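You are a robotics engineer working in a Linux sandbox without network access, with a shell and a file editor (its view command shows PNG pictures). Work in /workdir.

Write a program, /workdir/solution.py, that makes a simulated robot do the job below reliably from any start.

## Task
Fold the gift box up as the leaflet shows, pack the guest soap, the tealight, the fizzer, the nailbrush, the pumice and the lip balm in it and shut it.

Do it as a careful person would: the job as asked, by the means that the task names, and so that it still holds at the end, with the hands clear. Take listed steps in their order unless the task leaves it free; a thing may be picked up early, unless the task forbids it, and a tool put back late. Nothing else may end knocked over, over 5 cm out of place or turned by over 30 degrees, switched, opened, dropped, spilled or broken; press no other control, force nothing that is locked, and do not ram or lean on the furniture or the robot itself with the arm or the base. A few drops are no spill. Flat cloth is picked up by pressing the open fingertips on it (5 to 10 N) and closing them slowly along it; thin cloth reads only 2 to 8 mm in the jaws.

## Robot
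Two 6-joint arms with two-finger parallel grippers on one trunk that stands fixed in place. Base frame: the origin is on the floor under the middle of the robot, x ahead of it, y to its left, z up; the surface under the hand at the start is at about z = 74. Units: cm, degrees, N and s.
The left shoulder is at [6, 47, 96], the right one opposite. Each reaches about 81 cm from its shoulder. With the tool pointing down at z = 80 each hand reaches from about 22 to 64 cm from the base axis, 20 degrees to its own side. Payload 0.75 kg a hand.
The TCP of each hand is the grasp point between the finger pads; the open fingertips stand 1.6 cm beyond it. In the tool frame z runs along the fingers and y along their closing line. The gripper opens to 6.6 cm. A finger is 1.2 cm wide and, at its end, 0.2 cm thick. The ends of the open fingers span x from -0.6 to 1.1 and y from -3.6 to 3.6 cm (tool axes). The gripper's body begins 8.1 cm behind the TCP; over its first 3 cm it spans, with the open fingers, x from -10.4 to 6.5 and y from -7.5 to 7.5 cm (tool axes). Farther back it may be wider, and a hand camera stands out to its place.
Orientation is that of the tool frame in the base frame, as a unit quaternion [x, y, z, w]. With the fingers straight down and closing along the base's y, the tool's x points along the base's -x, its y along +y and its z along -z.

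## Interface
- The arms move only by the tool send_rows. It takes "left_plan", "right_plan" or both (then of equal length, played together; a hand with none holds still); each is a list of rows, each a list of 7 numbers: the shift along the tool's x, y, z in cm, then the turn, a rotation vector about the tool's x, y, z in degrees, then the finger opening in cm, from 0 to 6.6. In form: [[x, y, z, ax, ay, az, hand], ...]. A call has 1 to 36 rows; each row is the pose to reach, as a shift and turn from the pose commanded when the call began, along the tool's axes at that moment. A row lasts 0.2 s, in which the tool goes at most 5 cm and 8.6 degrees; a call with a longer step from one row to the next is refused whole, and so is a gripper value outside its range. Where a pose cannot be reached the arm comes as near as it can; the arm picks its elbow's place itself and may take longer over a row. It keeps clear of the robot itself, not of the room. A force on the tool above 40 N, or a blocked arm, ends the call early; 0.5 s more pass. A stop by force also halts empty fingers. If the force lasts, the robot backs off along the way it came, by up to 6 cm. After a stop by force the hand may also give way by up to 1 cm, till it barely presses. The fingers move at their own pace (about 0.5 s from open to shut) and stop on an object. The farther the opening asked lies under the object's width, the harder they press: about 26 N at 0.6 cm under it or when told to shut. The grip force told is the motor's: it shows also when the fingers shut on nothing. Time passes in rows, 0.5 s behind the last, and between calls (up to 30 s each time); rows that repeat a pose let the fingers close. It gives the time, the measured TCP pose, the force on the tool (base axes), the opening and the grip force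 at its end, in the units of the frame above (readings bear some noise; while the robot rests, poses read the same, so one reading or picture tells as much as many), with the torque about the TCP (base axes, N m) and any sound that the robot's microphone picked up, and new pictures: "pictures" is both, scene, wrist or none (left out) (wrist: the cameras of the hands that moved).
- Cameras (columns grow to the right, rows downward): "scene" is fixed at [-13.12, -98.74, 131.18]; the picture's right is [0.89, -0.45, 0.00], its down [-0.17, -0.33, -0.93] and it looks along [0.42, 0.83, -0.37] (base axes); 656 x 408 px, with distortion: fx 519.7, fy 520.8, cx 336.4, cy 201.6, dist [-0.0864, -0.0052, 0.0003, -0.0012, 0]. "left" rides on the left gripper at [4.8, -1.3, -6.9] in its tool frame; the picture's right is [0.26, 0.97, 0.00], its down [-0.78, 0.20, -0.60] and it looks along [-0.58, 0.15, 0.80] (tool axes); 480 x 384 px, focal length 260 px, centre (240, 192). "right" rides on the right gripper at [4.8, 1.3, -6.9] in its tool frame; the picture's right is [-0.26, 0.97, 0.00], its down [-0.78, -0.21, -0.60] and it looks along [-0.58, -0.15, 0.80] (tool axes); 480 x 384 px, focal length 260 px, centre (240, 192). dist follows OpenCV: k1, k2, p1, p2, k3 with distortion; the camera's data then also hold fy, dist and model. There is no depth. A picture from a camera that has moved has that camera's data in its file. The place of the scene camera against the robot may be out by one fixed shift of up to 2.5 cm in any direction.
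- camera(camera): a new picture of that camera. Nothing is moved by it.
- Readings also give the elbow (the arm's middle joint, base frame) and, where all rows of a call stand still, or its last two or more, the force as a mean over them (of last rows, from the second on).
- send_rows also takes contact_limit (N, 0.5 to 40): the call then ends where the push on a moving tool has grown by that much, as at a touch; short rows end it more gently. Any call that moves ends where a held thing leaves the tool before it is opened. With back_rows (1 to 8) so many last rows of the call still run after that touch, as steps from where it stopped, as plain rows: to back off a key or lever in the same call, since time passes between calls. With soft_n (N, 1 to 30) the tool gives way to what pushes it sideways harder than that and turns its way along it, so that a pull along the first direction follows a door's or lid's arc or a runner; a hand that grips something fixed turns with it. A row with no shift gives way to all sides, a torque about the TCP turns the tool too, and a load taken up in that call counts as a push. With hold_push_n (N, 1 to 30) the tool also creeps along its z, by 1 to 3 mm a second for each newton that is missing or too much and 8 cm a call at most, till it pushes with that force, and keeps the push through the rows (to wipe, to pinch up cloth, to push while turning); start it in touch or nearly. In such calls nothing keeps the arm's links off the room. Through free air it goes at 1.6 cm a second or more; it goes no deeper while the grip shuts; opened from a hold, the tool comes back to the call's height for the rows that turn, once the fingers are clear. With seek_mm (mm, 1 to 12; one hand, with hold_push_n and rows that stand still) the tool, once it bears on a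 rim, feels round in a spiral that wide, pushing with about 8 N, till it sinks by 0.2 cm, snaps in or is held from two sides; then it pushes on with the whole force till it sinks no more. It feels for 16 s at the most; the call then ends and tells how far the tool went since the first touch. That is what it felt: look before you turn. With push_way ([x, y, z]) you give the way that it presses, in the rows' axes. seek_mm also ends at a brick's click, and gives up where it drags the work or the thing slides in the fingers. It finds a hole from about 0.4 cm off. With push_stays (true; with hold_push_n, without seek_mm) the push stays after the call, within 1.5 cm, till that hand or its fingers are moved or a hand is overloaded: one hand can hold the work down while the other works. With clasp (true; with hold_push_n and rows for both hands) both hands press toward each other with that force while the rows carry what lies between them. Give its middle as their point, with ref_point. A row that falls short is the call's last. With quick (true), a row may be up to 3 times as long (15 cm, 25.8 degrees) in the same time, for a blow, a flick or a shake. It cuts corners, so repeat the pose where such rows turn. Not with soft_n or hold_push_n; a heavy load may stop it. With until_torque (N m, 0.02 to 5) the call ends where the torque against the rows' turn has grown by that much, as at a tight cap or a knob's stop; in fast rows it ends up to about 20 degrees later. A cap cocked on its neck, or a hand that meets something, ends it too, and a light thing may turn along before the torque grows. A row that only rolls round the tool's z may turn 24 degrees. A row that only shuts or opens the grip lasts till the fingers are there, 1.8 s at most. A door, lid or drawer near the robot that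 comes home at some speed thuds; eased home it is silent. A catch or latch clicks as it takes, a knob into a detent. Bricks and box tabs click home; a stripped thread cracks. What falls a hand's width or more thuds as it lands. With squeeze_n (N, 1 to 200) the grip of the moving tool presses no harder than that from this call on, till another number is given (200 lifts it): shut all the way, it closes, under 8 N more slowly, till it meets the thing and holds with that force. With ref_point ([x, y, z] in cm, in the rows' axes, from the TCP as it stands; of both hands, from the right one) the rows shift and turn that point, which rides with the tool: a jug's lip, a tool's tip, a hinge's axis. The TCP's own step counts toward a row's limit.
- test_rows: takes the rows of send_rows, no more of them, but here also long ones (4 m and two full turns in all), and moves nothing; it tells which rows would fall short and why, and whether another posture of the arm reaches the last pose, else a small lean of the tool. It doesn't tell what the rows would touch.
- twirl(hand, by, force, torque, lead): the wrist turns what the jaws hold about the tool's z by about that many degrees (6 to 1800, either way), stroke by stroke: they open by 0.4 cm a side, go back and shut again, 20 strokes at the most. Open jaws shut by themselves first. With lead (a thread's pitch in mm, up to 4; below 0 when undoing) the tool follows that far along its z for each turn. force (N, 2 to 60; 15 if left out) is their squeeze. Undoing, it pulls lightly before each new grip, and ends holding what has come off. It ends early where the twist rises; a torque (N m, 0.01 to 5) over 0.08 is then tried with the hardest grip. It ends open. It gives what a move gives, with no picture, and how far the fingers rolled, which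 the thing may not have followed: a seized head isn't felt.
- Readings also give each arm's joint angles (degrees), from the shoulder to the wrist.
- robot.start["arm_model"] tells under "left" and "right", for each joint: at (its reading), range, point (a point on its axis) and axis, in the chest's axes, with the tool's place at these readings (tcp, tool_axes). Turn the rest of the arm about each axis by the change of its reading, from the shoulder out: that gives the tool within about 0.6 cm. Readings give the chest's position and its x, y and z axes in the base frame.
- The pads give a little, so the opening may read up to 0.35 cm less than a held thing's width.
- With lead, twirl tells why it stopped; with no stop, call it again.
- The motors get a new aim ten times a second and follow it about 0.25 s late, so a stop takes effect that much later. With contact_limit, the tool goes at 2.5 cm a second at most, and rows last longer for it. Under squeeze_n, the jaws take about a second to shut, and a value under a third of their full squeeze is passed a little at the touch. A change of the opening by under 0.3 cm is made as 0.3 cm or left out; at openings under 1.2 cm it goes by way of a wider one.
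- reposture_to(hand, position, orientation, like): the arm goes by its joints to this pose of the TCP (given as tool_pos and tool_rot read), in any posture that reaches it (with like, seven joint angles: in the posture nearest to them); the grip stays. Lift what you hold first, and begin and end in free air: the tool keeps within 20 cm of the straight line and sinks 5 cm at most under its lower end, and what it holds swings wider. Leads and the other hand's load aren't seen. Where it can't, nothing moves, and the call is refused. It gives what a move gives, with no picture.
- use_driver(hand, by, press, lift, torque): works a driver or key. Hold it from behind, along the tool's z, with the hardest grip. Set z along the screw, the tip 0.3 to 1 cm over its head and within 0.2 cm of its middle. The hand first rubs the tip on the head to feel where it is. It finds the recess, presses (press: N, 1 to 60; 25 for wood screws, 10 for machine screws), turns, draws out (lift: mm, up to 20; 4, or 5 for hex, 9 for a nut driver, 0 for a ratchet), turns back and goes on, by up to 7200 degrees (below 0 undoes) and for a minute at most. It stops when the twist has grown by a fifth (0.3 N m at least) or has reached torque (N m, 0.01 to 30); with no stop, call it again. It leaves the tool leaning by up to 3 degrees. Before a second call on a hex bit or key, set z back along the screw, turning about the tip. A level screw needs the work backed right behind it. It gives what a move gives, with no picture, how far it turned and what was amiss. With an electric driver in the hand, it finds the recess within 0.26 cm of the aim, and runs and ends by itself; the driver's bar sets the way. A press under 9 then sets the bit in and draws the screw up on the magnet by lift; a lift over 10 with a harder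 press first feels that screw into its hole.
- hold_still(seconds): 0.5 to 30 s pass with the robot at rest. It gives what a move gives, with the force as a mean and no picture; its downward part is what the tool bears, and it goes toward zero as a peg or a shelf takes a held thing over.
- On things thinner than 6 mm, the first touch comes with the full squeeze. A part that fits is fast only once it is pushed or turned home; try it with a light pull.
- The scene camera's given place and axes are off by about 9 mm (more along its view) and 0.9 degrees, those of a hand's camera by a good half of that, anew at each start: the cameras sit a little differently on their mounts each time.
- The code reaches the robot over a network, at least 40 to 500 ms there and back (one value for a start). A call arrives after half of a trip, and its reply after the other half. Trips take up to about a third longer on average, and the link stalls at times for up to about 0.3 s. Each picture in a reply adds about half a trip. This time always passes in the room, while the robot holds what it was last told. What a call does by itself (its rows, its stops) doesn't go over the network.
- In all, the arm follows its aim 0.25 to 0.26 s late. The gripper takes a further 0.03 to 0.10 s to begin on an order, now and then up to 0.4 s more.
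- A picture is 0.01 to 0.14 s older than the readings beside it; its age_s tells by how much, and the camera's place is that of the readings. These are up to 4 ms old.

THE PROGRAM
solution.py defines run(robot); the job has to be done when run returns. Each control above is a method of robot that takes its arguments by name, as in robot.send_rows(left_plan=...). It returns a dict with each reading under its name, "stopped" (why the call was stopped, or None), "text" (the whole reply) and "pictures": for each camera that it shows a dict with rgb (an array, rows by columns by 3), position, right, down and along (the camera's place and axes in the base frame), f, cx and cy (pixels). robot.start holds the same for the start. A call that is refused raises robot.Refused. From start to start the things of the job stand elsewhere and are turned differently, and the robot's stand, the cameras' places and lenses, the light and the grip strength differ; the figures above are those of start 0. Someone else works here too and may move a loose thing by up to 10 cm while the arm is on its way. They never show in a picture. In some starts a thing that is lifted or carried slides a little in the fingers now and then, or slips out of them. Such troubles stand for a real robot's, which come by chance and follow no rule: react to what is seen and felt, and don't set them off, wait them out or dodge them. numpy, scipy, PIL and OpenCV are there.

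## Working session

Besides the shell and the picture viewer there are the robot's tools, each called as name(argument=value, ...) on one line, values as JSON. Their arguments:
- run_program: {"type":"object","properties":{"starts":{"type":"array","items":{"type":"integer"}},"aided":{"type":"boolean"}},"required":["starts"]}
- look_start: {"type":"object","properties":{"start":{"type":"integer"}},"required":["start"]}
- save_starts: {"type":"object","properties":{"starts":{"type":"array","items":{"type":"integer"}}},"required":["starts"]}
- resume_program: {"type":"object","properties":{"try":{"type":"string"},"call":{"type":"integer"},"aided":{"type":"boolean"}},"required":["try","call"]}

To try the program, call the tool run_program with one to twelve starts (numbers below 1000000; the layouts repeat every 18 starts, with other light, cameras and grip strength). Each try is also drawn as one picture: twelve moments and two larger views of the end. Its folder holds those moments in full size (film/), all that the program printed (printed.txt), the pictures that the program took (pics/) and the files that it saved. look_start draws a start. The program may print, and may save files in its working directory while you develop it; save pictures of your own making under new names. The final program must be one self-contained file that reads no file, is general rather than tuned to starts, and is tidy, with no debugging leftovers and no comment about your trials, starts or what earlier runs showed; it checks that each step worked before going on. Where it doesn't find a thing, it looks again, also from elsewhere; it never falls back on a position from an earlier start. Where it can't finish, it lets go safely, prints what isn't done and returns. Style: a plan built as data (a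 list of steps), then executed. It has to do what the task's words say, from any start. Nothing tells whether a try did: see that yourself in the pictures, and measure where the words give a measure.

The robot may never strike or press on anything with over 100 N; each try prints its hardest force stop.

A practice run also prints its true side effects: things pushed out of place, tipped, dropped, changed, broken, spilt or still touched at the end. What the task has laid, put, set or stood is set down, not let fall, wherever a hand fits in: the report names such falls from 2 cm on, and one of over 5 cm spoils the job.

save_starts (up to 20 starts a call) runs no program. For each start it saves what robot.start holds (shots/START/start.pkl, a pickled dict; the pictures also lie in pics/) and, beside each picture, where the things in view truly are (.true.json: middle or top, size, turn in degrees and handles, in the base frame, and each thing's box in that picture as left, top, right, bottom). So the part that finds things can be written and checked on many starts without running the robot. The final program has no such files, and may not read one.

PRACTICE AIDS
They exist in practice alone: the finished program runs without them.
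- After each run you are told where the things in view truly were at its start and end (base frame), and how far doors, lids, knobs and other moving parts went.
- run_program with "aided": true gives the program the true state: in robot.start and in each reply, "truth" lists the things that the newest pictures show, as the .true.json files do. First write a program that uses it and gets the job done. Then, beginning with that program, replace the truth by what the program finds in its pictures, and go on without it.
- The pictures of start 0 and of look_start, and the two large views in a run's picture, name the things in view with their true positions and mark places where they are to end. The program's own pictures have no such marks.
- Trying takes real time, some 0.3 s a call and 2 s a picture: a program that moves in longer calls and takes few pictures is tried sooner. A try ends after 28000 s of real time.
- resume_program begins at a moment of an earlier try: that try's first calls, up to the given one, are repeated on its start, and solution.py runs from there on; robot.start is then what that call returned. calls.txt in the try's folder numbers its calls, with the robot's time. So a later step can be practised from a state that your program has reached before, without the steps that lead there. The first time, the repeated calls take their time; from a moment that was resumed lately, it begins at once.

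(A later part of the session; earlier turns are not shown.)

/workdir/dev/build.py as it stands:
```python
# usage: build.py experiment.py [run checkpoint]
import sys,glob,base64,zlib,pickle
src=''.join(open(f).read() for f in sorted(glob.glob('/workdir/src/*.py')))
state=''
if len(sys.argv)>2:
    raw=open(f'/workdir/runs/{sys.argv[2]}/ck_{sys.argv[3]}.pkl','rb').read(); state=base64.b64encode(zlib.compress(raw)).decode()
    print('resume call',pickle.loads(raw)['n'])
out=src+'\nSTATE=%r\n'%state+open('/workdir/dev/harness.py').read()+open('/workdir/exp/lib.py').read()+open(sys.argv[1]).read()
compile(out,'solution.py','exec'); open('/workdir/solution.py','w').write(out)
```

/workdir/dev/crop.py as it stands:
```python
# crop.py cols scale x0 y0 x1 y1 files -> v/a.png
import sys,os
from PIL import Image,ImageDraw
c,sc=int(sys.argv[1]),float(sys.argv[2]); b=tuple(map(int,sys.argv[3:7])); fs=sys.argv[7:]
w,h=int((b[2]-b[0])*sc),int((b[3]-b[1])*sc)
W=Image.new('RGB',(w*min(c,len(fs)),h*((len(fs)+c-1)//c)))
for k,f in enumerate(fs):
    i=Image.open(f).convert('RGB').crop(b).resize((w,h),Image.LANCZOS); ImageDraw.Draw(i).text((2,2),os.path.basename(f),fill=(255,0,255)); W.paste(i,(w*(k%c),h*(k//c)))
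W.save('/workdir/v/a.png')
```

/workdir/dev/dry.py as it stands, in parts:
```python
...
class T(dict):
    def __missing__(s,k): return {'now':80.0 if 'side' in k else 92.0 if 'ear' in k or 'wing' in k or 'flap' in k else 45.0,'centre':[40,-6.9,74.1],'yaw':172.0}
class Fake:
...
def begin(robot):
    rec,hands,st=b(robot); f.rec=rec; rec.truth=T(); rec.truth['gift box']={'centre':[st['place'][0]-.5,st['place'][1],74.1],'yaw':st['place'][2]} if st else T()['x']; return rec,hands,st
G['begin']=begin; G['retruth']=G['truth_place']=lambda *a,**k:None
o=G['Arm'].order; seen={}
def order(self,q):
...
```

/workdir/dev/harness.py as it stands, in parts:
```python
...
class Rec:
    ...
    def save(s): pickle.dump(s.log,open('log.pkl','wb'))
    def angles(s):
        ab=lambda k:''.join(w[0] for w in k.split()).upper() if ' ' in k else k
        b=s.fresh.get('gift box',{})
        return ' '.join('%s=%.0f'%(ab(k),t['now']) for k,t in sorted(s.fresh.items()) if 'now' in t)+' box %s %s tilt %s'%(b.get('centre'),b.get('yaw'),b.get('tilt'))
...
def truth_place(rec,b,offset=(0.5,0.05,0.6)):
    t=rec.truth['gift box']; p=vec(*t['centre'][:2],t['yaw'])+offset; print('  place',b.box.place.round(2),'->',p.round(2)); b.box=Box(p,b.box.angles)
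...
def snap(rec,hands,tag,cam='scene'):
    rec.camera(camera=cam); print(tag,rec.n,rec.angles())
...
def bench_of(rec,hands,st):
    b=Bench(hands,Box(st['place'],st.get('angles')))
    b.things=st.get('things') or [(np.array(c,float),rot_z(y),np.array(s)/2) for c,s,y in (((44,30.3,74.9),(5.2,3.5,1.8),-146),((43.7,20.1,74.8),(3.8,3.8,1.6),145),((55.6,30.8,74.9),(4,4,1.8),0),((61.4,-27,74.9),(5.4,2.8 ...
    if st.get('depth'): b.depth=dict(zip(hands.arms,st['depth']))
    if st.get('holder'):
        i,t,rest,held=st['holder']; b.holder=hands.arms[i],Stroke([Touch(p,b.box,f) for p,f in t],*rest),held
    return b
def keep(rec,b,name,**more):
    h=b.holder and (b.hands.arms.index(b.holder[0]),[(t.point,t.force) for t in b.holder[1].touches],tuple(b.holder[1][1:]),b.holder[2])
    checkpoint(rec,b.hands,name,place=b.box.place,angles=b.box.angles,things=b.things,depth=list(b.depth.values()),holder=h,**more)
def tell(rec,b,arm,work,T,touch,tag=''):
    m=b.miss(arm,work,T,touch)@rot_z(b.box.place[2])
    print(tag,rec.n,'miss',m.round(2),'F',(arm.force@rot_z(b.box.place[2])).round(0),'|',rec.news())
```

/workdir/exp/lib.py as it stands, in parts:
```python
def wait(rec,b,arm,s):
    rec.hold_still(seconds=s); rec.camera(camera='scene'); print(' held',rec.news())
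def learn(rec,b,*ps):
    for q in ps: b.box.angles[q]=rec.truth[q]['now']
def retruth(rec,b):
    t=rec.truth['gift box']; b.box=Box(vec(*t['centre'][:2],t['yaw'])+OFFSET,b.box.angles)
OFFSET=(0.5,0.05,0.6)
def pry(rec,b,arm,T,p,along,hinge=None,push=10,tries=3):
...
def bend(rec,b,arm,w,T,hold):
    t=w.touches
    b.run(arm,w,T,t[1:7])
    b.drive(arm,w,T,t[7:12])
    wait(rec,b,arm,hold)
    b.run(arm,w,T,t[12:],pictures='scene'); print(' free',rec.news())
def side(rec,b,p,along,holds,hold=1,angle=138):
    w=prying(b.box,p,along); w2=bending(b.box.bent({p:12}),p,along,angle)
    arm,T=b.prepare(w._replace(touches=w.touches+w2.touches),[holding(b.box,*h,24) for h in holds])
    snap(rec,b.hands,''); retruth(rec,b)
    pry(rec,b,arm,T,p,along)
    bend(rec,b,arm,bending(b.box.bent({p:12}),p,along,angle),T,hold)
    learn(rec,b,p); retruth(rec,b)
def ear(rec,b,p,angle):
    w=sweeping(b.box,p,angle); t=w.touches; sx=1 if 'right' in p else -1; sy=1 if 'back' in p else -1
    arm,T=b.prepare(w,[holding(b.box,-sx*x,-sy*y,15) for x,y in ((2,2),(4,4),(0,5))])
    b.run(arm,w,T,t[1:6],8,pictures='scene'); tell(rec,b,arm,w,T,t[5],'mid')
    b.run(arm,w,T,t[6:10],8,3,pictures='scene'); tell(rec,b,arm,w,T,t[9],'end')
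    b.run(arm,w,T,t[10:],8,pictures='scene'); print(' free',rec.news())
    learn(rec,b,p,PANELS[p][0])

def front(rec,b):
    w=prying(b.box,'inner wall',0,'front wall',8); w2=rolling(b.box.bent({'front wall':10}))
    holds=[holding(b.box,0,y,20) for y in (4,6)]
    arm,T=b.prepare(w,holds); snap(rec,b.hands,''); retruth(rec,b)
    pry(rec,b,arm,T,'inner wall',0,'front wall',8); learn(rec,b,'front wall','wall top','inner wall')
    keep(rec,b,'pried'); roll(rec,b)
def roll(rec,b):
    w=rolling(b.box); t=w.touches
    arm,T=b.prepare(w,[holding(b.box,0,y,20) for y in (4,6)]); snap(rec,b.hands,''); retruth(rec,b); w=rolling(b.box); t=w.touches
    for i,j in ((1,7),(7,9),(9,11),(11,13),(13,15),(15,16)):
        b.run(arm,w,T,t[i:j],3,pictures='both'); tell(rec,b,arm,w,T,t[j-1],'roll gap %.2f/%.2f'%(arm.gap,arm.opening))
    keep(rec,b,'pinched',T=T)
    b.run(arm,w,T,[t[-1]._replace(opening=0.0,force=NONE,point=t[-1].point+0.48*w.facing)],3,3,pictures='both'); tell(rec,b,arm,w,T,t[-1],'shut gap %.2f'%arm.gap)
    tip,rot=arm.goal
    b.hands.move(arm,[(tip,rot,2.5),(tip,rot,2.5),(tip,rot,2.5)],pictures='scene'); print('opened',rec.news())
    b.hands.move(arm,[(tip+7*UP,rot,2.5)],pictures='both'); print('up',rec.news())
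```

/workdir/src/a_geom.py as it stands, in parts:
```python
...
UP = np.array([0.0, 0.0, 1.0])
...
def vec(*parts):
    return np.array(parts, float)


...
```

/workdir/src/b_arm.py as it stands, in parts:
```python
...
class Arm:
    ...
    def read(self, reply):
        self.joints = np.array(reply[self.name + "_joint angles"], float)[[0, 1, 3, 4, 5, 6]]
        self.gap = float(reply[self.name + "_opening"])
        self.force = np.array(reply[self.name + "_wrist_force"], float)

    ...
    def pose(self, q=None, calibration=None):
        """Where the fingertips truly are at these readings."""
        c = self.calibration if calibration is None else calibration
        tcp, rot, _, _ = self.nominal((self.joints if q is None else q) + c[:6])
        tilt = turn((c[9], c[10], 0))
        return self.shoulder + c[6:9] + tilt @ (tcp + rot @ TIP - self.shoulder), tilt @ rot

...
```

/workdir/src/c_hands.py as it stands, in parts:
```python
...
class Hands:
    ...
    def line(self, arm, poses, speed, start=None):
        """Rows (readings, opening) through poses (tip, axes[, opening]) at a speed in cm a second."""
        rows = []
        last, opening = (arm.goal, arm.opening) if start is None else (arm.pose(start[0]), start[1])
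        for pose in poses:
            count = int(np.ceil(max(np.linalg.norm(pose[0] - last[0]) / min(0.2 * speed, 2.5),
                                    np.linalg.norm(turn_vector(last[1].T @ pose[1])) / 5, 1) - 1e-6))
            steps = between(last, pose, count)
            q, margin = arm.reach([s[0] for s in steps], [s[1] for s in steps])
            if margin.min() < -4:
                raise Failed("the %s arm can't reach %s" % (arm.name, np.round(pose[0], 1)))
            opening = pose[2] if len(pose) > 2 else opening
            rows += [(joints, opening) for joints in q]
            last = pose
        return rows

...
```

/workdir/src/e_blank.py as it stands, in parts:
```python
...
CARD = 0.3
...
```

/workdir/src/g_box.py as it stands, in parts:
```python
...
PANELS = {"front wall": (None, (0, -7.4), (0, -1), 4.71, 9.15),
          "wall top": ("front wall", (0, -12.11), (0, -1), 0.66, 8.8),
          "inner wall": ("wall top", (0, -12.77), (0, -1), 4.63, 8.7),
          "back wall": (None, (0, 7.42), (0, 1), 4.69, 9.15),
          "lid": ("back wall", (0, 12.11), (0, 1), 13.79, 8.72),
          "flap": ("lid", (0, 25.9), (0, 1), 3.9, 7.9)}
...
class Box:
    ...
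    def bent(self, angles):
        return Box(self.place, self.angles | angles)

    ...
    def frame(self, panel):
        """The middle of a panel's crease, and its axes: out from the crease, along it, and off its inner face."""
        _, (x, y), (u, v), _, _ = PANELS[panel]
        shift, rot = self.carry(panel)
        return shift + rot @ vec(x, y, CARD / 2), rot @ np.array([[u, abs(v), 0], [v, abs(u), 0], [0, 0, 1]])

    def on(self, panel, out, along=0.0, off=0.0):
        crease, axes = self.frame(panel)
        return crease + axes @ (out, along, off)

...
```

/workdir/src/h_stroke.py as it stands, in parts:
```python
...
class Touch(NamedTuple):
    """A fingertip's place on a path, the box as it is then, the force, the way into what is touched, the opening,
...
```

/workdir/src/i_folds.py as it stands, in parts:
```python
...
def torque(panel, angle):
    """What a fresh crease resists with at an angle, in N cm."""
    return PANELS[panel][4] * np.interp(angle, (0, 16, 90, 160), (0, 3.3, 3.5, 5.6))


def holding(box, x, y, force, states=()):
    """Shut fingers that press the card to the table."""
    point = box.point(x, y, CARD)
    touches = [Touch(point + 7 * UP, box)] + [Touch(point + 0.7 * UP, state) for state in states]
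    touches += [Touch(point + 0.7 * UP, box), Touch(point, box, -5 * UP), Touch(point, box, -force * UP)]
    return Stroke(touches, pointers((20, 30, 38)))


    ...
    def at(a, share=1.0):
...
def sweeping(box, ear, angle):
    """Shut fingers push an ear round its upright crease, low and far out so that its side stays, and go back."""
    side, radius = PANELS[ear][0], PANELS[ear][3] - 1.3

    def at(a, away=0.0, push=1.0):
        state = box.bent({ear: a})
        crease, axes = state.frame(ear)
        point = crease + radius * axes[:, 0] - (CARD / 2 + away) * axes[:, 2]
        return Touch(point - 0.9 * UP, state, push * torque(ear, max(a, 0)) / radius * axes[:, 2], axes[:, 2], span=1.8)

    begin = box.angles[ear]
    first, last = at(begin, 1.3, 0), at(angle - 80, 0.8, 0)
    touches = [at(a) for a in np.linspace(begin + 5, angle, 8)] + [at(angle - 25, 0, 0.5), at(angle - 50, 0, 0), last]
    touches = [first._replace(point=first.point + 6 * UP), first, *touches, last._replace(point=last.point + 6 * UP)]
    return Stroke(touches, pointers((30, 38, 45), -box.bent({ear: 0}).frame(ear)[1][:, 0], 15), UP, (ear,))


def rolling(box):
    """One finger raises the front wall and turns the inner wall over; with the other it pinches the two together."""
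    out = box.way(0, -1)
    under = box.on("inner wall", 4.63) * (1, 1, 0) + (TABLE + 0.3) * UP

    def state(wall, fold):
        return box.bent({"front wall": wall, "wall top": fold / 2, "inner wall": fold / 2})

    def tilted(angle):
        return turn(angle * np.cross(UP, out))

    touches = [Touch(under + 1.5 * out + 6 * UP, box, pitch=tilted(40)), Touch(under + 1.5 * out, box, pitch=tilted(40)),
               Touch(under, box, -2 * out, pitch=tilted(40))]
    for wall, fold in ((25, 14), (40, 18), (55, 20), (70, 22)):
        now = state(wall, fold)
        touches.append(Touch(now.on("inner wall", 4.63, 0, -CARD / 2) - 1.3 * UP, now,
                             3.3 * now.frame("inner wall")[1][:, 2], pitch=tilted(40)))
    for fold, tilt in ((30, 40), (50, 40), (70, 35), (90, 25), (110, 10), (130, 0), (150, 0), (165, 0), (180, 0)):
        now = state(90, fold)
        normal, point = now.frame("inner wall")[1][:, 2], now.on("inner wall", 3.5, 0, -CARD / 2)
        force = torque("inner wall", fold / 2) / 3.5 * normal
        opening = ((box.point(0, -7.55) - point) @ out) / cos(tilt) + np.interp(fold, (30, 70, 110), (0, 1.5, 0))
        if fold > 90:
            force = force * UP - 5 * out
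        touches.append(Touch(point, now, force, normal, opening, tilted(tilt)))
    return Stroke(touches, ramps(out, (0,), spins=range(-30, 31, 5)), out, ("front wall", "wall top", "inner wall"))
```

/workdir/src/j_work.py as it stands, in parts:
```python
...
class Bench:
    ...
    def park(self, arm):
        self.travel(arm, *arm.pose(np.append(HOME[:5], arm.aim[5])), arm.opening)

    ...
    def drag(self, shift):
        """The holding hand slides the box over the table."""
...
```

resume_program(try="035_start2", call=54, aided=true)

```text
start 2: the program ran to its end; ended at 299 s after 50 calls; force stops 0; side effects: gift box is still touched; gift box inner is still touched; picture: runs/036_start2/film.png
truly, at the start (base frame, cm): gift box middle [44.0, -4.9, 74.1], turned 172.0 degrees; guest soap middle [44.0, 30.3, 74.9], turned -146.0 degrees; gift box inside top [44.0, -5.1, 74.3], turned 172.0 degrees; tealight middle [43.7, 20.1, 74.8], turned 145.0 degrees; fizzer middle [55.6, 30.8, 74.9], turned -121.0 degrees; nailbrush middle [61.4, -27.0, 74.9], turned 167.0 degrees; pumice middle [54.0, -47.4, 74.9], turned -47.0 degrees; lip balm middle [44.0, -40.2, 74.9], turned 29.0 degrees; gift box right front ear middle [34.0, 6.6, 74.1], turned to -0.0 degrees (shut 90.0, open 0.0); gift box inner wall middle [46.1, 10.0, 74.1], turned to 0.0 degrees (shut 90.0, open 0.0); gift box wall top middle [45.8, 7.4, 74.1], turned to -0.0 degrees (shut 90.0, open 0.0); gift box front wall middle [45.4, 4.8, 74.1], turned to -0.0 degrees (shut 90.0, open 0.0); gift box right back ear middle [31.3, -12.9, 74.1], turned to 0.0 degrees (shut 90.0, open 0.0); gift box right side middle [32.6, -3.3, 74.1], turned to 0.0 degrees (shut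 90.0, open 0.0); gift box right lid wing middle [30.9, -22.6, 74.1], turned to 0.0 degrees (shut 90.0, open 0.0); gift box back wall middle [42.7, -14.6, 74.1], turned to -0.0 degrees (shut 90.0, open 0.0)
truly, at the end (base frame, cm): gift box middle [41.2, -7.0, 74.1], turned 174.0 degrees; guest soap middle [44.0, 30.3, 74.9], turned -146.0 degrees; gift box inside top [41.2, -7.2, 74.3], turned 174.0 degrees; fizzer middle [55.6, 30.8, 74.9], turned -121.0 degrees; nailbrush middle [61.4, -27.0, 74.9], turned 167.0 degrees; pumice middle [54.0, -47.4, 74.9], turned -47.0 degrees; lip balm middle [44.0, -40.2, 74.9], turned 29.0 degrees; gift box inner wall middle [42.0, 1.2, 81.2], turned to 6.6 degrees (shut 90.0, open 0.0); gift box back wall middle [40.2, -16.8, 74.2], turned to 0.1 degrees (shut 90.0, open 0.0); gift box wall top middle [42.1, 2.2, 78.8], turned to 41.4 degrees (shut 90.0, open 0.0); gift box front wall middle [42.0, 1.3, 76.3], turned to 65.3 degrees (shut 90.0, open 0.0); gift box right front ear middle [35.2, 0.7, 77.1], turned to 88.8 degrees (shut 90.0, open 0.0); gift box left front ear middle [48.7, -0.7, 77.1], turned to 90.2 degrees (shut 90.0, open 0.0); gift box right back ear middle [30.6, -15.7, 76.4], turned to -0.8 degrees (shut 90.0, open 0.0); gift box right side middle [31.6, -6.1, 76.5], turned to 77.7 degrees (shut 90.0, open 0.0); gift box left back ear middle [49.9, -17.7, 76.4], turned to -1.2 degrees (shut 90.0, open 0.0)
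truly, parts that move: gift box right front ear turns from 90 (shut) to 0 (open) degrees: -0 at the start, -6.9 to 164.9 on the way, 88.8 at the end; gift box inner wall turns from 90 (shut) to 0 (open) degrees: 0 at the start, -1 to 17.2 on the way, 6.6 at the end; gift box wall top turns from 90 (shut) to 0 (open) degrees: -0 at the start, -0.1 to 73 on the way, 41.4 at the end; gift box front wall turns from 90 (shut) to 0 (open) degrees: -0 at the start, -0 to 103.5 on the way, 65.3 at the end; gift box right back ear turns from 90 (shut) to 0 (open) degrees: 0 at the start, -6.9 to 0 on the way, -0.8 at the end; gift box right side turns from 90 (shut) to 0 (open) degrees: 0 at the start, 0 to 137.9 on the way, 77.7 at the end; gift box right lid wing turns from 90 (shut) to 0 (open) degrees: 0 at the start, 0 to 0 on the way, 0 at the end; gift box back wall turns from 90 (shut) to 0 (open) degrees: -0 at the start, -0 to 0.1 on the way, 0.1 at the end
cast 0.65 left hold 0 lean 45
mid 61 miss [ 0.14 -0.    0.04] F [ 8. -7.  4.] | LBE=-1 LS=77 RFE=69 RS=82 box= [40.5, -7.3, 74.1] 175.0 tilt 0
end 62 miss [ 0.96  0.56 -0.01] F [ 5. -6.  5.] | RBE=-1 RFE=165 RS=72
 free RFE=89 box= [40.5, -7.2, 74.1] 175.0 tilt 0
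  place [ 41.    -7.35 175.6 ] -> [ 41.    -7.15 175.6 ]
cast 0.19 left hold 0 lean 45
mid 70 miss [ 0.39  0.39 -0.04] F [-10.   6.  -8.] | LFE=76 LS=80 box= [40.6, -7.1, 74.1] 175.0 tilt 0
end 71 miss [-0.33 -0.41  0.15] F [13. -9.  4.] | LFE=151 LS=71
 free LFE=80
  place [ 41.    -7.15 175.6 ] -> [ 41.1   -7.05 175.6 ]
checkpoint ears call 72 t 202.6
cast 0.66 left hold 0 lean 11
 79 BW=0 FW=0 IW=-0 LBE=-1 LFE=80 LS=71 RBE=-1 RS=72 WT=-0 box [40.7, -7.0, 74.1] 175.0 tilt 0
 depth 0.23 edge out -0.04 up 0.14 sig 0.2 lift 82 miss [1.67 2.2  0.38] F [-0. -1. -6.] | FW=1 IW=-1 box= [40.8, -7.0, 74.1] 175.0 tilt 0
 free False 
 depth 0.27 edge out -0.04 up 0.10 sig 1.3 lift 86 miss [0.45 0.88 0.43] F [-1. -5. -5.] | FW=27 IW=11 WT=14
 free True FW=7 IW=0 WT=2
checkpoint pried call 87 t 253.5
cast 0.18 left hold 0 lean 15
 94 BW=0 FW=7 IW=0 LBE=-1 LS=71 lid=-0 RBE=-1 RS=72 WT=2 box [41.0, -7.0, 74.1] 175.0 tilt 0
roll gap 0.00/0.00 96 miss [ 0.36  0.28 -0.  ] F [  8. -10.   2.] | FW=77 IW=6 WT=9 box= [41.1, -7.0, 74.1] 174.0 tilt 0
roll gap 4.73/4.68 97 miss [0.89 0.97 0.03] F [ 5. -5.  8.] | FW=100 IW=13 LFE=125 RFE=130 RS=70 WT=28
roll gap 5.26/5.29 98 miss [0.84 0.65 0.55] F [ 14. -15.  19.] | FW=102 IW=17 LFE=136 RFE=138 WT=48 box= [41.2, -7.0, 74.1] 174.0 tilt 0
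roll gap 3.31/3.53 99 miss [0.78 1.2  2.45] F [ 17. -24.  26.] | FW=104 LFE=150 RFE=150 RS=73 WT=53
roll gap 1.82/1.86 100 miss [0.8  2.75 3.89] F [-2.  8. 18.] | FW=103 LFE=151 RFE=151 WT=54
roll gap 1.14/0.96 101 miss [0.83 3.43 4.09] F [-7. 15. 13.] | FW=102 RFE=152 WT=57
checkpoint pinched call 101 t 291.5
shut gap 0.00 102 miss [0.79 3.52 4.06] F [12. -8. 21.] | FW=100 IW=16 RS=76 WT=60
opened FW=91 IW=14 RFE=149 RS=78 WT=73
up FW=65 IW=7 LFE=90 RFE=89 WT=41
```

```bash
cd /workdir; ls runs/036_start2/pics | grep png | tail -22 | tr '\n' ' '; grep -c . runs/036_start2/calls.txt; fs=$(ls runs/036_start2/pics/*_scene.png | tail -9); python3 dev/crop.py 3 2.4 200 90 420 290 $fs
```

```text
122_scene.png 123_left.png 123_right.png 123_scene.png 124_left.png 124_right.png 124_scene.png 125_left.png 125_right.png 125_scene.png 126_left.png 126_right.png 126_scene.png 127_left.png 127_right.png 127_scene.png 128_left.png 128_right.png 128_scene.png 129_scene.png 130_left.png 130_scene.png 104
```

View /workdir/v/a.png

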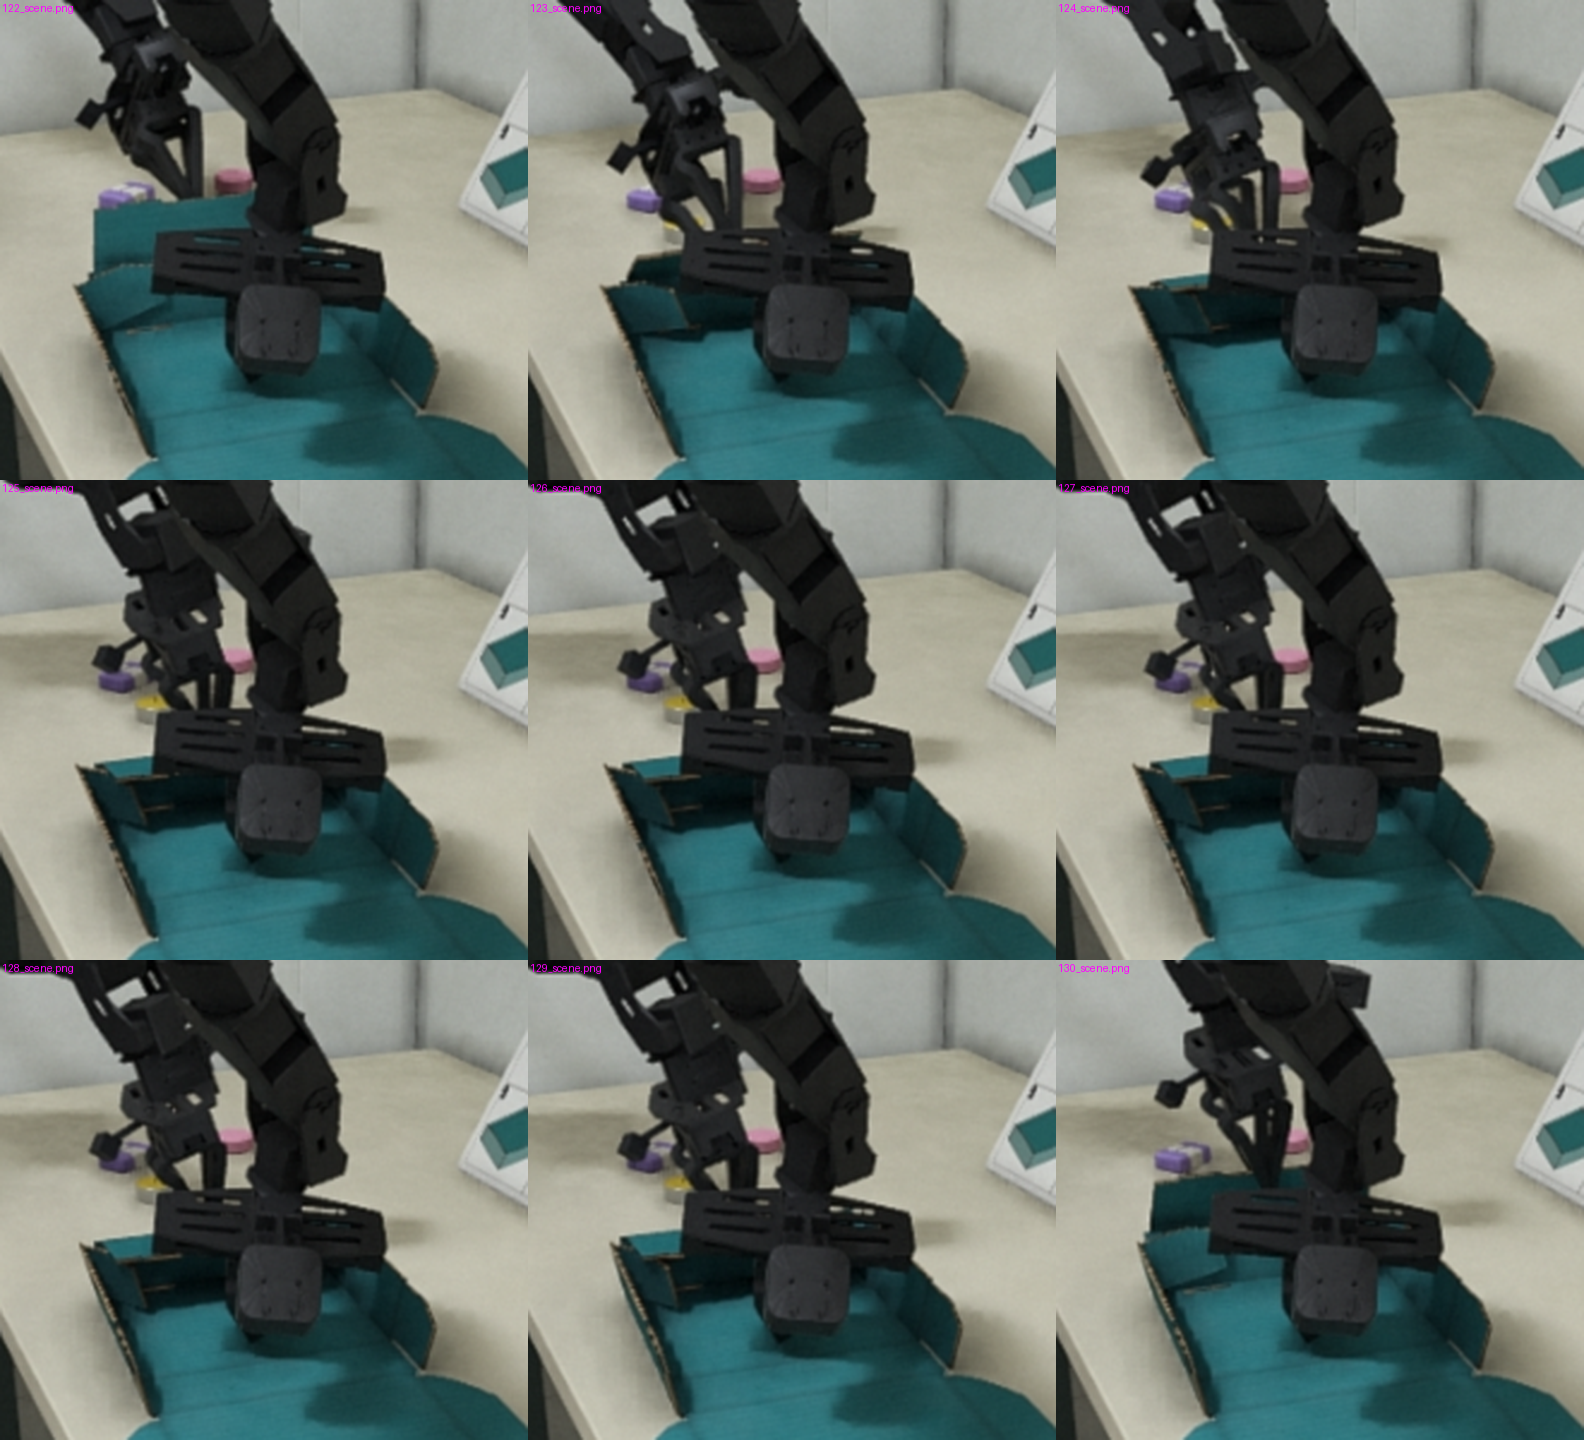

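```bash
cd /workdir; python3 - <<'E'
p='src/i_folds.py'; s=open(p).read()
s=s.replace('''    touches = [first._replace(point=first.point + 6 * UP), first, *touches, last._replace(point=last.point + 6 * UP)]
''','''    touches = [first._replace(point=first.point + 6 * UP), first, *touches]
    done = box.bent({ear: 90, side: 90})
    inward, end = done.frame(side)[1][:, 2], np.sign(PANELS[ear][1][1]) * 6.3
    for along, off, force in ((1.7 * end, 2, 0), (end, 2, 0), (end, CARD / 2, 4), (end, 2, 0)):
        touches.append(Touch(done.on(side, 3.2, along, -off), done, force * inward, inward, span=1.8))
    touches.append(touches[-1]._replace(point=touches[-1].point + 5 * UP))
''')
s=s.replace("-box.bent({ear: 0}).frame(ear)[1][:, 0], 15), UP, (ear,))","-box.bent({ear: 0}).frame(ear)[1][:, 0], 15), UP, (ear, side))")
s=s.replace("first, last = at(begin, 1.3, 0), at(angle - 80, 0.8, 0)","first, last = at(begin, 1.5, 0), at(angle - 85, 0.8, 0)")
s=s.replace('''        return box.bent({"front wall": wall, "wall top": fold / 2, "inner wall": fold / 2})''','''        top = min(max(fold / 2, fold - 14), 90)
        return box.bent({"front wall": wall, "wall top": top, "inner wall": fold - top})''')
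s=s.replace('''        normal, point = now.frame("inner wall")[1][:, 2], now.on("inner wall", 3.5, 0, -CARD / 2)
        force = torque("inner wall", fold / 2) / 3.5 * normal''','''        lever = np.interp(fold, (90, 150), (3.9, 3.4))
        normal, point = now.frame("inner wall")[1][:, 2], now.on("inner wall", lever, 0, -CARD / 2)
        force = torque("inner wall", fold / 2) / (lever + 0.66 * (fold < 100)) * normal''')
open(p,'w').write(s)
p='exp/lib.py'; s=open(p).read()
s=s.replace("    wait(rec,b,arm,hold)\n","    wait(rec,b,arm,hold)\n")
s=s.replace("hold=1,angle=138","hold=0.5,angle=155")
s=s.replace("learn(rec,b,p); retruth(rec,b)\n","learn(rec,b,p,*[q for q in PANELS if PANELS[q][0]==p and q in rec.truth]); retruth(rec,b)\n")
s=s.replace("b.run(arm,w,T,t[1:6],8,pictures='scene'); tell(rec,b,arm,w,T,t[5],'mid')\n    b.run(arm,w,T,t[6:10],8,3","b.run(arm,w,T,t[1:10],8,3")
s=s.replace("b.run(arm,w,T,t[10:],8,pictures='scene'); print(' free',rec.news())","b.run(arm,w,T,t[10:13],8,pictures='scene'); print(' free',rec.news())\n    b.run(arm,w,T,t[13:],6,pictures='scene'); print(' pushed',rec.news())")
s=s.replace("[holding(b.box,0,y,20) for y in (4,6)]); snap","[holding(b.box,0,y,22) for y in (1,3,5)]); snap")
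s=s.replace("(11,13),(13,15),(15,16)):\n        b.run(arm,w,T,t[i:j],3,pictures='both')","(11,12),(12,13),(13,14),(14,15),(15,16)):\n        b.run(arm,w,T,t[i:j],3,pictures='scene')")
open(p,'w').write(s)
E
cat > exp/e18.py <<'E'
def run(robot):
    rec,hands,st=begin(robot); b=bench_of(rec,hands,st)
    try:
        side(rec,b,'right side',0,[(-3,0),(-6,0)])
        b.drag(vec(-4.5,-2,0)); snap(rec,hands,'dragged'); truth_place(rec,b)
        side(rec,b,'left side',0,[(3,0),(5,0)])
        keep(rec,b,'sides')
        ear(rec,b,'right front ear',150); retruth(rec,b)
        ear(rec,b,'left front ear',155); retruth(rec,b)
        keep(rec,b,'ears')
        if min(b.box.angles[s+' front ear'] for s in ('left','right'))>70: front(rec,b)
    finally: rec.save()
E
sed -i "s/80.0 if 'side' in k else 92.0 if/90.0 if 'side' in k else 92.0 if/" dev/dry.py
python3 dev/build.py exp/e18.py 005_start2 survey; python3 dev/dry.py
```

```text
resume call 9
dry ok, 207 s
cast 0.30 left hold 0 lean 21 | cast 0.13 right hold 0 lean 45 | cast 0.69 left hold 0 lean 45 | cast 0.02 left hold 0 lean 45 | cast 0.72 left hold 0 lean 11 | cast 0.25 left hold 0 lean 10
left min [  25.   -5.   51.  -11.   19. -120.] max [ 63.  64. 118.  94.  80. 154.] step [ 3.  6.  6. 10.  7. 13.]
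right min [  14.   -5.   59.    0.   31. -142.] max [ 43.  61. 129.  77.  80. 140.] step [ 3.  7.  7. 10.  4. 13.]
```

```bash
cd /workdir; python3 - <<'E'
p='dev/dry.py'; s=open(p).read()
s=s.replace("o=G['Arm'].order;","""def learn(rec,b,*ps):
    for q in ps: b.box.angles[q]={'front wall':7,'wall top':2,'inner wall':0,'back wall':50,'lid':5}.get(q,90)
    if 'side' in ps[0]: b.box.angles.update({ps[0][:-4]+e:-25 for e in ('front ear','back ear')})
G['learn']=learn
o=G['Arm'].order;""")
open(p,'w').write(s)
E
python3 dev/dry.py
```

```text
kdir/solution.py", line 1196, in run
    ear(rec,b,'left front ear',155); retruth(rec,b)
    ~~~^^^^^^^^^^^^^^^^^^^^^^^^^^^^
  File "/workdir/solution.py", line 1166, in ear
    arm,T=b.prepare(w,[holding(b.box,-sx*x,-sy*y,15) for x,y in ((2,2),(4,4),(0,5))])
          ~~~~~~~~~^^^^^^^^^^^^^^^^^^^^^^^^^^^^^^^^^^^^^^^^^^^^^^^^^^^^^^^^^^^^^^^^^^
  File "/workdir/solution.py", line 1055, in prepare
    raise Failed("no way was found for the hands")
<run_path>.Failed: no way was found for the hands

cast 0.30 left hold 0 lean 21 | cast 0.13 right hold 0 lean 45 | cast 0.69 left hold 0 lean 45
left min [ 25.  -5.  59. -11.  19. -78.] max [ 63.  57. 119. 100.  80. 154.] step [ 3.  4.  3. 10.  6. 11.]
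right min [  14.   -5.   59.    0.   31. -103.] max [ 41.  61. 129.  77.  80. 140.] step [ 3.  7.  7.  5.  4. 13.]
```

resume_program(try="005_start2", call=9, aided=true)

```text
start 2: the program crashed; ended at 165 s after 55 calls; force stops 0; side effects: gift box is still touched; picture: runs/037_start2/film.png
truly, at the start (base frame, cm): gift box middle [44.0, -4.9, 74.1], turned 172.0 degrees; guest soap middle [44.0, 30.3, 74.9], turned -146.0 degrees; gift box inside top [44.0, -5.1, 74.3], turned 172.0 degrees; tealight middle [43.7, 20.1, 74.8], turned 145.0 degrees; fizzer middle [55.6, 30.8, 74.9], turned -121.0 degrees; nailbrush middle [61.4, -27.0, 74.9], turned 167.0 degrees; pumice middle [54.0, -47.4, 74.9], turned -47.0 degrees; lip balm middle [44.0, -40.2, 74.9], turned 29.0 degrees; gift box right front ear middle [34.0, 6.6, 74.1], turned to -0.0 degrees (shut 90.0, open 0.0); gift box inner wall middle [46.1, 10.0, 74.1], turned to 0.0 degrees (shut 90.0, open 0.0); gift box wall top middle [45.8, 7.4, 74.1], turned to -0.0 degrees (shut 90.0, open 0.0); gift box front wall middle [45.4, 4.8, 74.1], turned to -0.0 degrees (shut 90.0, open 0.0); gift box right back ear middle [31.3, -12.9, 74.1], turned to 0.0 degrees (shut 90.0, open 0.0); gift box right side middle [32.6, -3.3, 74.1], turned to 0.0 degrees (shut 90.0, open 0.0); gift box right lid wing middle [30.9, -22.6, 74.1], turned to 0.0 degrees (shut 90.0, open 0.0); gift box back wall middle [42.7, -14.6, 74.1], turned to -0.0 degrees (shut 90.0, open 0.0)
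truly, at the end (base frame, cm): gift box middle [40.1, -7.0, 74.1], turned 174.0 degrees; guest soap middle [44.0, 30.3, 74.9], turned -146.0 degrees; gift box inside top [40.1, -7.2, 74.3], turned 174.0 degrees; tealight middle [43.7, 20.1, 74.8], turned 145.0 degrees; fizzer middle [55.6, 30.8, 74.9], turned -121.0 degrees; nailbrush middle [61.4, -27.0, 74.9], turned 167.0 degrees; pumice middle [54.0, -47.4, 74.9], turned -47.0 degrees; lip balm middle [44.0, -40.2, 74.9], turned 29.0 degrees; gift box left side middle [49.3, -7.9, 76.5], turned to 89.2 degrees (shut 90.0, open 0.0); gift box back wall middle [39.2, -16.7, 74.1], turned to 0.0 degrees (shut 90.0, open 0.0); gift box right front ear middle [34.7, 0.9, 76.5], turned to 85.3 degrees (shut 90.0, open 0.0); gift box right side middle [31.0, -6.1, 76.5], turned to 89.9 degrees (shut 90.0, open 0.0); gift box left back ear middle [49.8, -17.3, 76.5], turned to -33.3 degrees (shut 90.0, open 0.0); gift box front wall middle [41.1, 2.7, 74.2], turned to 0.0 degrees (shut 90.0, open 0.0); gift box right back ear middle [28.6, -15.1, 76.5], turned to -35.0 degrees (shut 90.0, open 0.0); gift box wall top middle [41.4, 5.4, 74.2], turned to -0.0 degrees (shut 90.0, open 0.0)
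truly, parts that move: gift box right front ear turns from 90 (shut) to 0 (open) degrees: -0 at the start, -69.5 to 158.6 on the way, 85.3 at the end; gift box inner wall turns from 90 (shut) to 0 (open) degrees: 0 at the start, 0 to 0 on the way, -0 at the end; gift box wall top turns from 90 (shut) to 0 (open) degrees: -0 at the start, -0 to -0 on the way, -0 at the end; gift box front wall turns from 90 (shut) to 0 (open) degrees: -0 at the start, -0 to -0 on the way, 0 at the end; gift box right back ear turns from 90 (shut) to 0 (open) degrees: 0 at the start, -69.4 to 0 on the way, -35 at the end; gift box right side turns from 90 (shut) to 0 (open) degrees: 0 at the start, 0 to 158.1 on the way, 89.9 at the end; gift box right lid wing turns from 90 (shut) to 0 (open) degrees: 0 at the start, 0 to 0 on the way, 0 at the end; gift box back wall turns from 90 (shut) to 0 (open) degrees: -0 at the start, -0 to -0 on the way, 0 at the end
cast 0.30 left hold 0 lean 21
 15 BW=0 FW=0 LBE=0 LFE=0 LS=0 RBE=0 RFE=0 RS=0 box [44.0, -4.9, 74.1] 172.0 tilt 0
 depth 0.29 edge out -0.19 up 0.02 sig 0.2 lift 18 miss [ 0.12 -0.65 -0.49] F [14. -4. -7.] | RS=26 box= [44.1, -4.9, 74.1] 172.0 tilt 0
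 free True RS=9
 held RBE=-69 RFE=-70 RS=158 box= [44.2, -5.0, 74.1] 173.0 tilt 0
 free RBE=-35 RFE=-35 RS=90
dragged 32 BW=-0 FW=0 LBE=0 LFE=0 LS=0 RFE=-35 RS=89 WT=-0 box [40.1, -6.8, 74.1] 174.0 tilt 0
  place [ 40.27  -6.96 173.6 ] -> [ 40.6   -6.75 174.6 ]
cast 0.16 right hold 0 lean 45
 39 BW=0 FW=0 LBE=0 LS=0 RBE=-35 RFE=-35 RS=89 WT=-0 box [40.1, -7.0, 74.1] 174.0 tilt 0
 depth 0.06 edge out -0.18 up 0.10 sig 0.5 lift 42 miss [ 0.04 -0.25  0.21] F [-18.  -3.  -4.] | LS=35 RS=89 box= [40.1, -7.0, 74.1] 174.0 tilt 0
 free True LS=13
 held LBE=-55 LFE=-55 LS=154
 free LBE=-33 LFE=-33 LS=89 box= [40.1, -7.1, 74.1] 174.0 tilt 0
checkpoint sides call 55 t 134.2
cast 0.59 left hold 0 lean 30
end 62 miss [ 0.74  0.44 -0.09] F [  7. -10.   3.] | RFE=159 RS=81 box= [40.1, -7.0, 74.1] 174.0 tilt 0
 free RFE=85
 pushed RS=90
Traceback (most recent call last):
  File "solution.py", line 1196, in run
    ear(rec,b,'left front ear',155); retruth(rec,b)
    ~~~^^^^^^^^^^^^^^^^^^^^^^^^^^^^
  File "solution.py", line 1166, in ear
    arm,T=b.prepare(w,[holding(b.box,-sx*x,-sy*y,15) for x,y in ((2,2),(4,4),(0,5))])
          ~~~~~~~~~^^^^^^^^^^^^^^^^^^^^^^^^^^^^^^^^^^^^^^^^^^^^^^^^^^^^^^^^^^^^^^^^^^
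  File "solution.py", line 1055, in prepare
    raise Failed("no way was found for the hands")
<run_path>.Failed: no way was found for the hands
```

```bash
cd /workdir; cat > exp/e21.py <<'E'
def run(robot):
    rec,hands,st=begin(robot); b=bench_of(rec,hands,st)
    try:
        ear(rec,b,'right front ear',152); retruth(rec,b); b.park(hands.left)
        b.drag(vec(-3.5,1,0)); snap(rec,hands,'dragged'); truth_place(rec,b)
        ear(rec,b,'left front ear',157); retruth(rec,b)
        keep(rec,b,'ears')
        if min(b.box.angles[s+' front ear'] for s in ('left','right'))>70: front(rec,b)
    finally: rec.save()
E
python3 dev/build.py exp/e21.py 037_start2 sides; python3 dev/dry.py
```

```text
resume call 55
dry ok, 122 s
cast 0.59 left hold 0 lean 30 | cast 0.25 left hold 0 lean 45 | cast 0.77 left hold 0 lean 7 | cast 0.37 left hold 0 lean 5
left min [  25.   -5.   58.   -4.   24. -148.] max [ 59.  56. 113.  82.  80. 141.] step [ 3.  5.  6.  9.  7. 13.]
right min [  30.   29.   83.   19.   32. -140.] max [ 45.  42. 104.  73.  50. -17.] step [ 2.  2.  2.  8.  2. 14.]
```

resume_program(try="037_start2", call=55, aided=true)

```text
start 2: the program ran to its end; ended at 298 s after 55 calls; force stops 0; side effects: gift box is still touched; gift box inner is still touched; picture: runs/038_start2/film.png
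truly, at the start (base frame, cm): gift box middle [44.0, -4.9, 74.1], turned 172.0 degrees; guest soap middle [44.0, 30.3, 74.9], turned -146.0 degrees; gift box inside top [44.0, -5.1, 74.3], turned 172.0 degrees; tealight middle [43.7, 20.1, 74.8], turned 145.0 degrees; fizzer middle [55.6, 30.8, 74.9], turned -121.0 degrees; nailbrush middle [61.4, -27.0, 74.9], turned 167.0 degrees; pumice middle [54.0, -47.4, 74.9], turned -47.0 degrees; lip balm middle [44.0, -40.2, 74.9], turned 29.0 degrees; gift box right front ear middle [34.0, 6.6, 74.1], turned to -0.0 degrees (shut 90.0, open 0.0); gift box inner wall middle [46.1, 10.0, 74.1], turned to 0.0 degrees (shut 90.0, open 0.0); gift box wall top middle [45.8, 7.4, 74.1], turned to -0.0 degrees (shut 90.0, open 0.0); gift box front wall middle [45.4, 4.8, 74.1], turned to -0.0 degrees (shut 90.0, open 0.0); gift box right back ear middle [31.3, -12.9, 74.1], turned to 0.0 degrees (shut 90.0, open 0.0); gift box right side middle [32.6, -3.3, 74.1], turned to 0.0 degrees (shut 90.0, open 0.0); gift box right lid wing middle [30.9, -22.6, 74.1], turned to 0.0 degrees (shut 90.0, open 0.0); gift box back wall middle [42.7, -14.6, 74.1], turned to -0.0 degrees (shut 90.0, open 0.0)
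truly, at the end (base frame, cm): gift box middle [37.6, -6.1, 74.1], turned 175.0 degrees; guest soap middle [44.0, 30.3, 74.9], turned -146.0 degrees; gift box inside top [37.5, -6.3, 74.3], turned 175.0 degrees; tealight middle [43.7, 20.1, 74.8], turned 145.0 degrees; fizzer middle [55.6, 30.8, 74.9], turned -121.0 degrees; nailbrush middle [61.4, -27.0, 74.9], turned 167.0 degrees; pumice middle [54.0, -47.4, 74.9], turned -47.0 degrees; lip balm middle [44.0, -40.2, 74.9], turned 29.0 degrees; gift box inner wall middle [38.3, 2.1, 81.8], turned to 1.6 degrees (shut 90.0, open 0.0); gift box wall top middle [38.3, 2.1, 79.1], turned to 7.7 degrees (shut 90.0, open 0.0); gift box front wall middle [38.2, 1.7, 76.5], turned to 80.6 degrees (shut 90.0, open 0.0); gift box back wall middle [36.7, -15.8, 74.2], turned to 0.0 degrees (shut 90.0, open 0.0); gift box left front ear middle [44.6, 0.5, 76.7], turned to 88.3 degrees (shut 90.0, open 0.0); gift box left side middle [46.9, -6.9, 76.5], turned to 85.4 degrees (shut 90.0, open 0.0); gift box right side middle [28.3, -5.3, 76.5], turned to 87.8 degrees (shut 90.0, open 0.0); gift box right front ear middle [31.9, 1.6, 76.6], turned to 88.7 degrees (shut 90.0, open 0.0)
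truly, parts that move: gift box right front ear turns from 90 (shut) to 0 (open) degrees: -0 at the start, -69.5 to 161.2 on the way, 88.7 at the end; gift box inner wall turns from 90 (shut) to 0 (open) degrees: 0 at the start, -1.5 to 9.6 on the way, 1.6 at the end; gift box wall top turns from 90 (shut) to 0 (open) degrees: -0 at the start, -1.5 to 10.9 on the way, 7.7 at the end; gift box front wall turns from 90 (shut) to 0 (open) degrees: -0 at the start, -0 to 91.2 on the way, 80.6 at the end; gift box right back ear turns from 90 (shut) to 0 (open) degrees: 0 at the start, -69.4 to 0 on the way, -34.9 at the end; gift box right side turns from 90 (shut) to 0 (open) degrees: 0 at the start, 0 to 158.1 on the way, 87.8 at the end; gift box right lid wing turns from 90 (shut) to 0 (open) degrees: 0 at the start, 0 to 0 on the way, 0 at the end; gift box back wall turns from 90 (shut) to 0 (open) degrees: -0 at the start, -0 to -0 on the way, 0 at the end
cast 0.59 left hold 0 lean 30
end 62 miss [ 0.68  0.38 -0.05] F [  8. -11.   4.] | LBE=-33 LS=89 RBE=-35 RFE=161 RS=81 box= [40.2, -7.0, 74.1] 174.0 tilt 0
 free RFE=86
 pushed LFE=-33 RS=90
dragged 67 BW=-0 FW=0 LBE=-33 LFE=-33 LS=89 RBE=-35 RFE=86 RS=90 box [37.3, -6.2, 74.1] 176.0 tilt 0
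  place [ 37.56  -6.13 174.6 ] -> [ 37.8   -6.15 176.6 ]
cast 0.29 left hold 0 lean 45
end 74 miss [-0.47 -0.32  0.07] F [11. -8.  4.] | LFE=157 LS=81 box= [37.3, -6.2, 74.1] 176.0 tilt 0
 free LFE=84
 pushed LS=90 box= [37.3, -6.1, 74.1] 176.0 tilt 0
checkpoint ears call 76 t 200.7
cast 0.75 left hold 0 lean 5
 83 BW=0 FW=0 IW=-0 LFE=84 LS=90 RBE=-35 RFE=86 RS=90 WT=-0 box [37.4, -6.1, 74.1] 176.0 tilt 0
 depth 0.28 edge out -0.05 up -0.01 sig 0.1 lift 86 miss [1.5  1.67 0.45] F [-1. -0. -5.] | FW=3 IW=-1 WT=-2 box= [37.4, -6.1, 74.1] 176.0 tilt 0
 free False 
 depth 0.23 edge out -0.10 up 0.21 sig 3.4 lift 90 miss [0.45 0.61 0.32] F [-0. -6. -6.] | FW=27 IW=10 WT=11
 free True FW=8 IW=0 LS=89 WT=-0
checkpoint pried call 91 t 248.1
cast 0.33 left hold 0 lean 5
 98 BW=0 FW=8 IW=0 LBE=-33 LFE=84 LS=89 RFE=86 RS=90 WT=-0 box [37.5, -6.0, 74.1] 176.0 tilt 0
roll gap 0.00/0.00 100 miss [ 0.32  0.25 -0.05] F [  7. -10.   2.] | FW=77 IW=6 LFE=88 LS=87 RFE=89 RS=89 WT=7 box= [37.5, -6.0, 74.1] 175.0 tilt 0
roll gap 5.20/5.23 101 miss [0.67 0.66 0.94] F [ 11. -14.  19.] | FW=91 IW=-1 LFE=104 LS=86 RFE=104 RS=88 WT=11
roll gap 5.92/5.93 102 miss [ 0.38 -0.61 -1.37] F [ 8. -9.  2.] | FW=56 LFE=85 RFE=86 WT=6
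roll gap 4.47/4.44 103 miss [ 0.4  -0.55 -1.28] F [  7. -16.   2.] | FW=78 LFE=88 LS=85 RFE=88
roll gap 3.74/3.64 104 miss [ 0.42 -0.27 -0.82] F [ 10. -18.   4.] | FW=86 LFE=89 RFE=89
roll gap 2.74/2.64 105 miss [ 0.32 -0.09 -0.3 ] F [-10.  12.  -0.] | FW=90 LFE=90 RFE=90
roll gap 1.94/1.83 106 miss [ 0.26 -0.07 -0.  ] F [-10.  11.  -0.] | 
roll gap 0.97/0.96 107 miss [ 0.12 -0.02  0.08] F [-11.  10.  -3.] | box= [37.5, -6.1, 74.1] 175.0 tilt 0
checkpoint pinched call 107 t 290.8
shut gap 0.20 108 miss [ 0.08 -0.41  0.02] F [ 14. -20.   7.] | IW=-2 WT=4
opened FW=77 IW=2 RFE=88 WT=7 box= [37.6, -6.1, 74.1] 175.0 tilt 0
up FW=81 LFE=88 RFE=89 WT=8
```

```bash
cd /workdir; python3 - <<'E'
p='src/c_hands.py'; s=open(p).read()
s=s.replace('''            opening = pose[2] if len(pose) > 2 else opening
            rows += [(joints, opening) for joints in q]
            last = pose''','''            openings = np.linspace(opening, pose[2] if len(pose) > 2 else opening, count + 1)[1:]
            rows += zip(q, openings)
            last, opening = pose, openings[-1]''')
open(p,'w').write(s)
p='src/i_folds.py'; s=open(p).read()
s=s.replace('''    for wall, fold in ((25, 14), (40, 18), (55, 20), (70, 22)):
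        now = state(wall, fold)
        touches.append(Touch(now.on("inner wall", 4.63, 0, -CARD / 2) - 1.3 * UP, now,
                             3.3 * now.frame("inner wall")[1][:, 2], pitch=tilted(40)))''','''    for wall, opening in ((25, 0), (40, 1.5), (55, 3.0), (72, 4.5)):
        now = state(wall, 13)
        touches.append(Touch(now.on("inner wall", 4.63, 0, -CARD / 2) - 1.6 * UP, now,
                             3.3 * now.frame("inner wall")[1][:, 2], -UP, opening, tilted(40)))''')
s=s.replace("lever = np.interp(fold, (90, 150), (3.9, 3.4))","lever = np.interp(fold, (30, 70, 150), (3.3, 3.7, 3.4))")
s=s.replace("np.interp(fold, (30, 70, 110), (0, 1.5, 0))","np.interp(fold, (30, 50, 110), (2, 1.2, 0))")
open(p,'w').write(s)
E
cat > exp/e22.py <<'E'
def run(robot):
    rec,hands,st=begin(robot); b=bench_of(rec,hands,st)
    try: roll(rec,b)
    finally: rec.save()
E
sed -i "s/for i,j in ((1,7),(7,9),(9,11),/keep(rec,b,'rollstart',T=T)\n    for i,j in ((1,7),(7,8),(8,9),(9,10),(10,11),/" exp/lib.py
sed -i "s/        t,i,rest/XX/" dev/harness.py
sed -i "s/b.holder=hands.arms\[i\],Stroke(\[Touch(p,b.box,f) for p,f in t\],\*rest),held/b.holder=hands.arms[i],Stroke([Touch(p,b.box,f) for p,f in t],*rest),held/" dev/harness.py
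python3 dev/build.py exp/e22.py 038_start2 pried; python3 dev/dry.py
```

```text
resume call 91
dry ok, 40 s
cast 0.34 left hold 0 lean 5
right min [  36.   30.   95.   28.   42. -120.] max [ 40.  45.  98.  63.  51. 140.] step [ 0.  2.  1.  2.  2. 12.]
left min [ 25.  -5.  56.  -4.  27. -40.] max [ 59.  55. 114.  84.  80.  59.] step [2. 5. 6. 9. 7. 9.]
```

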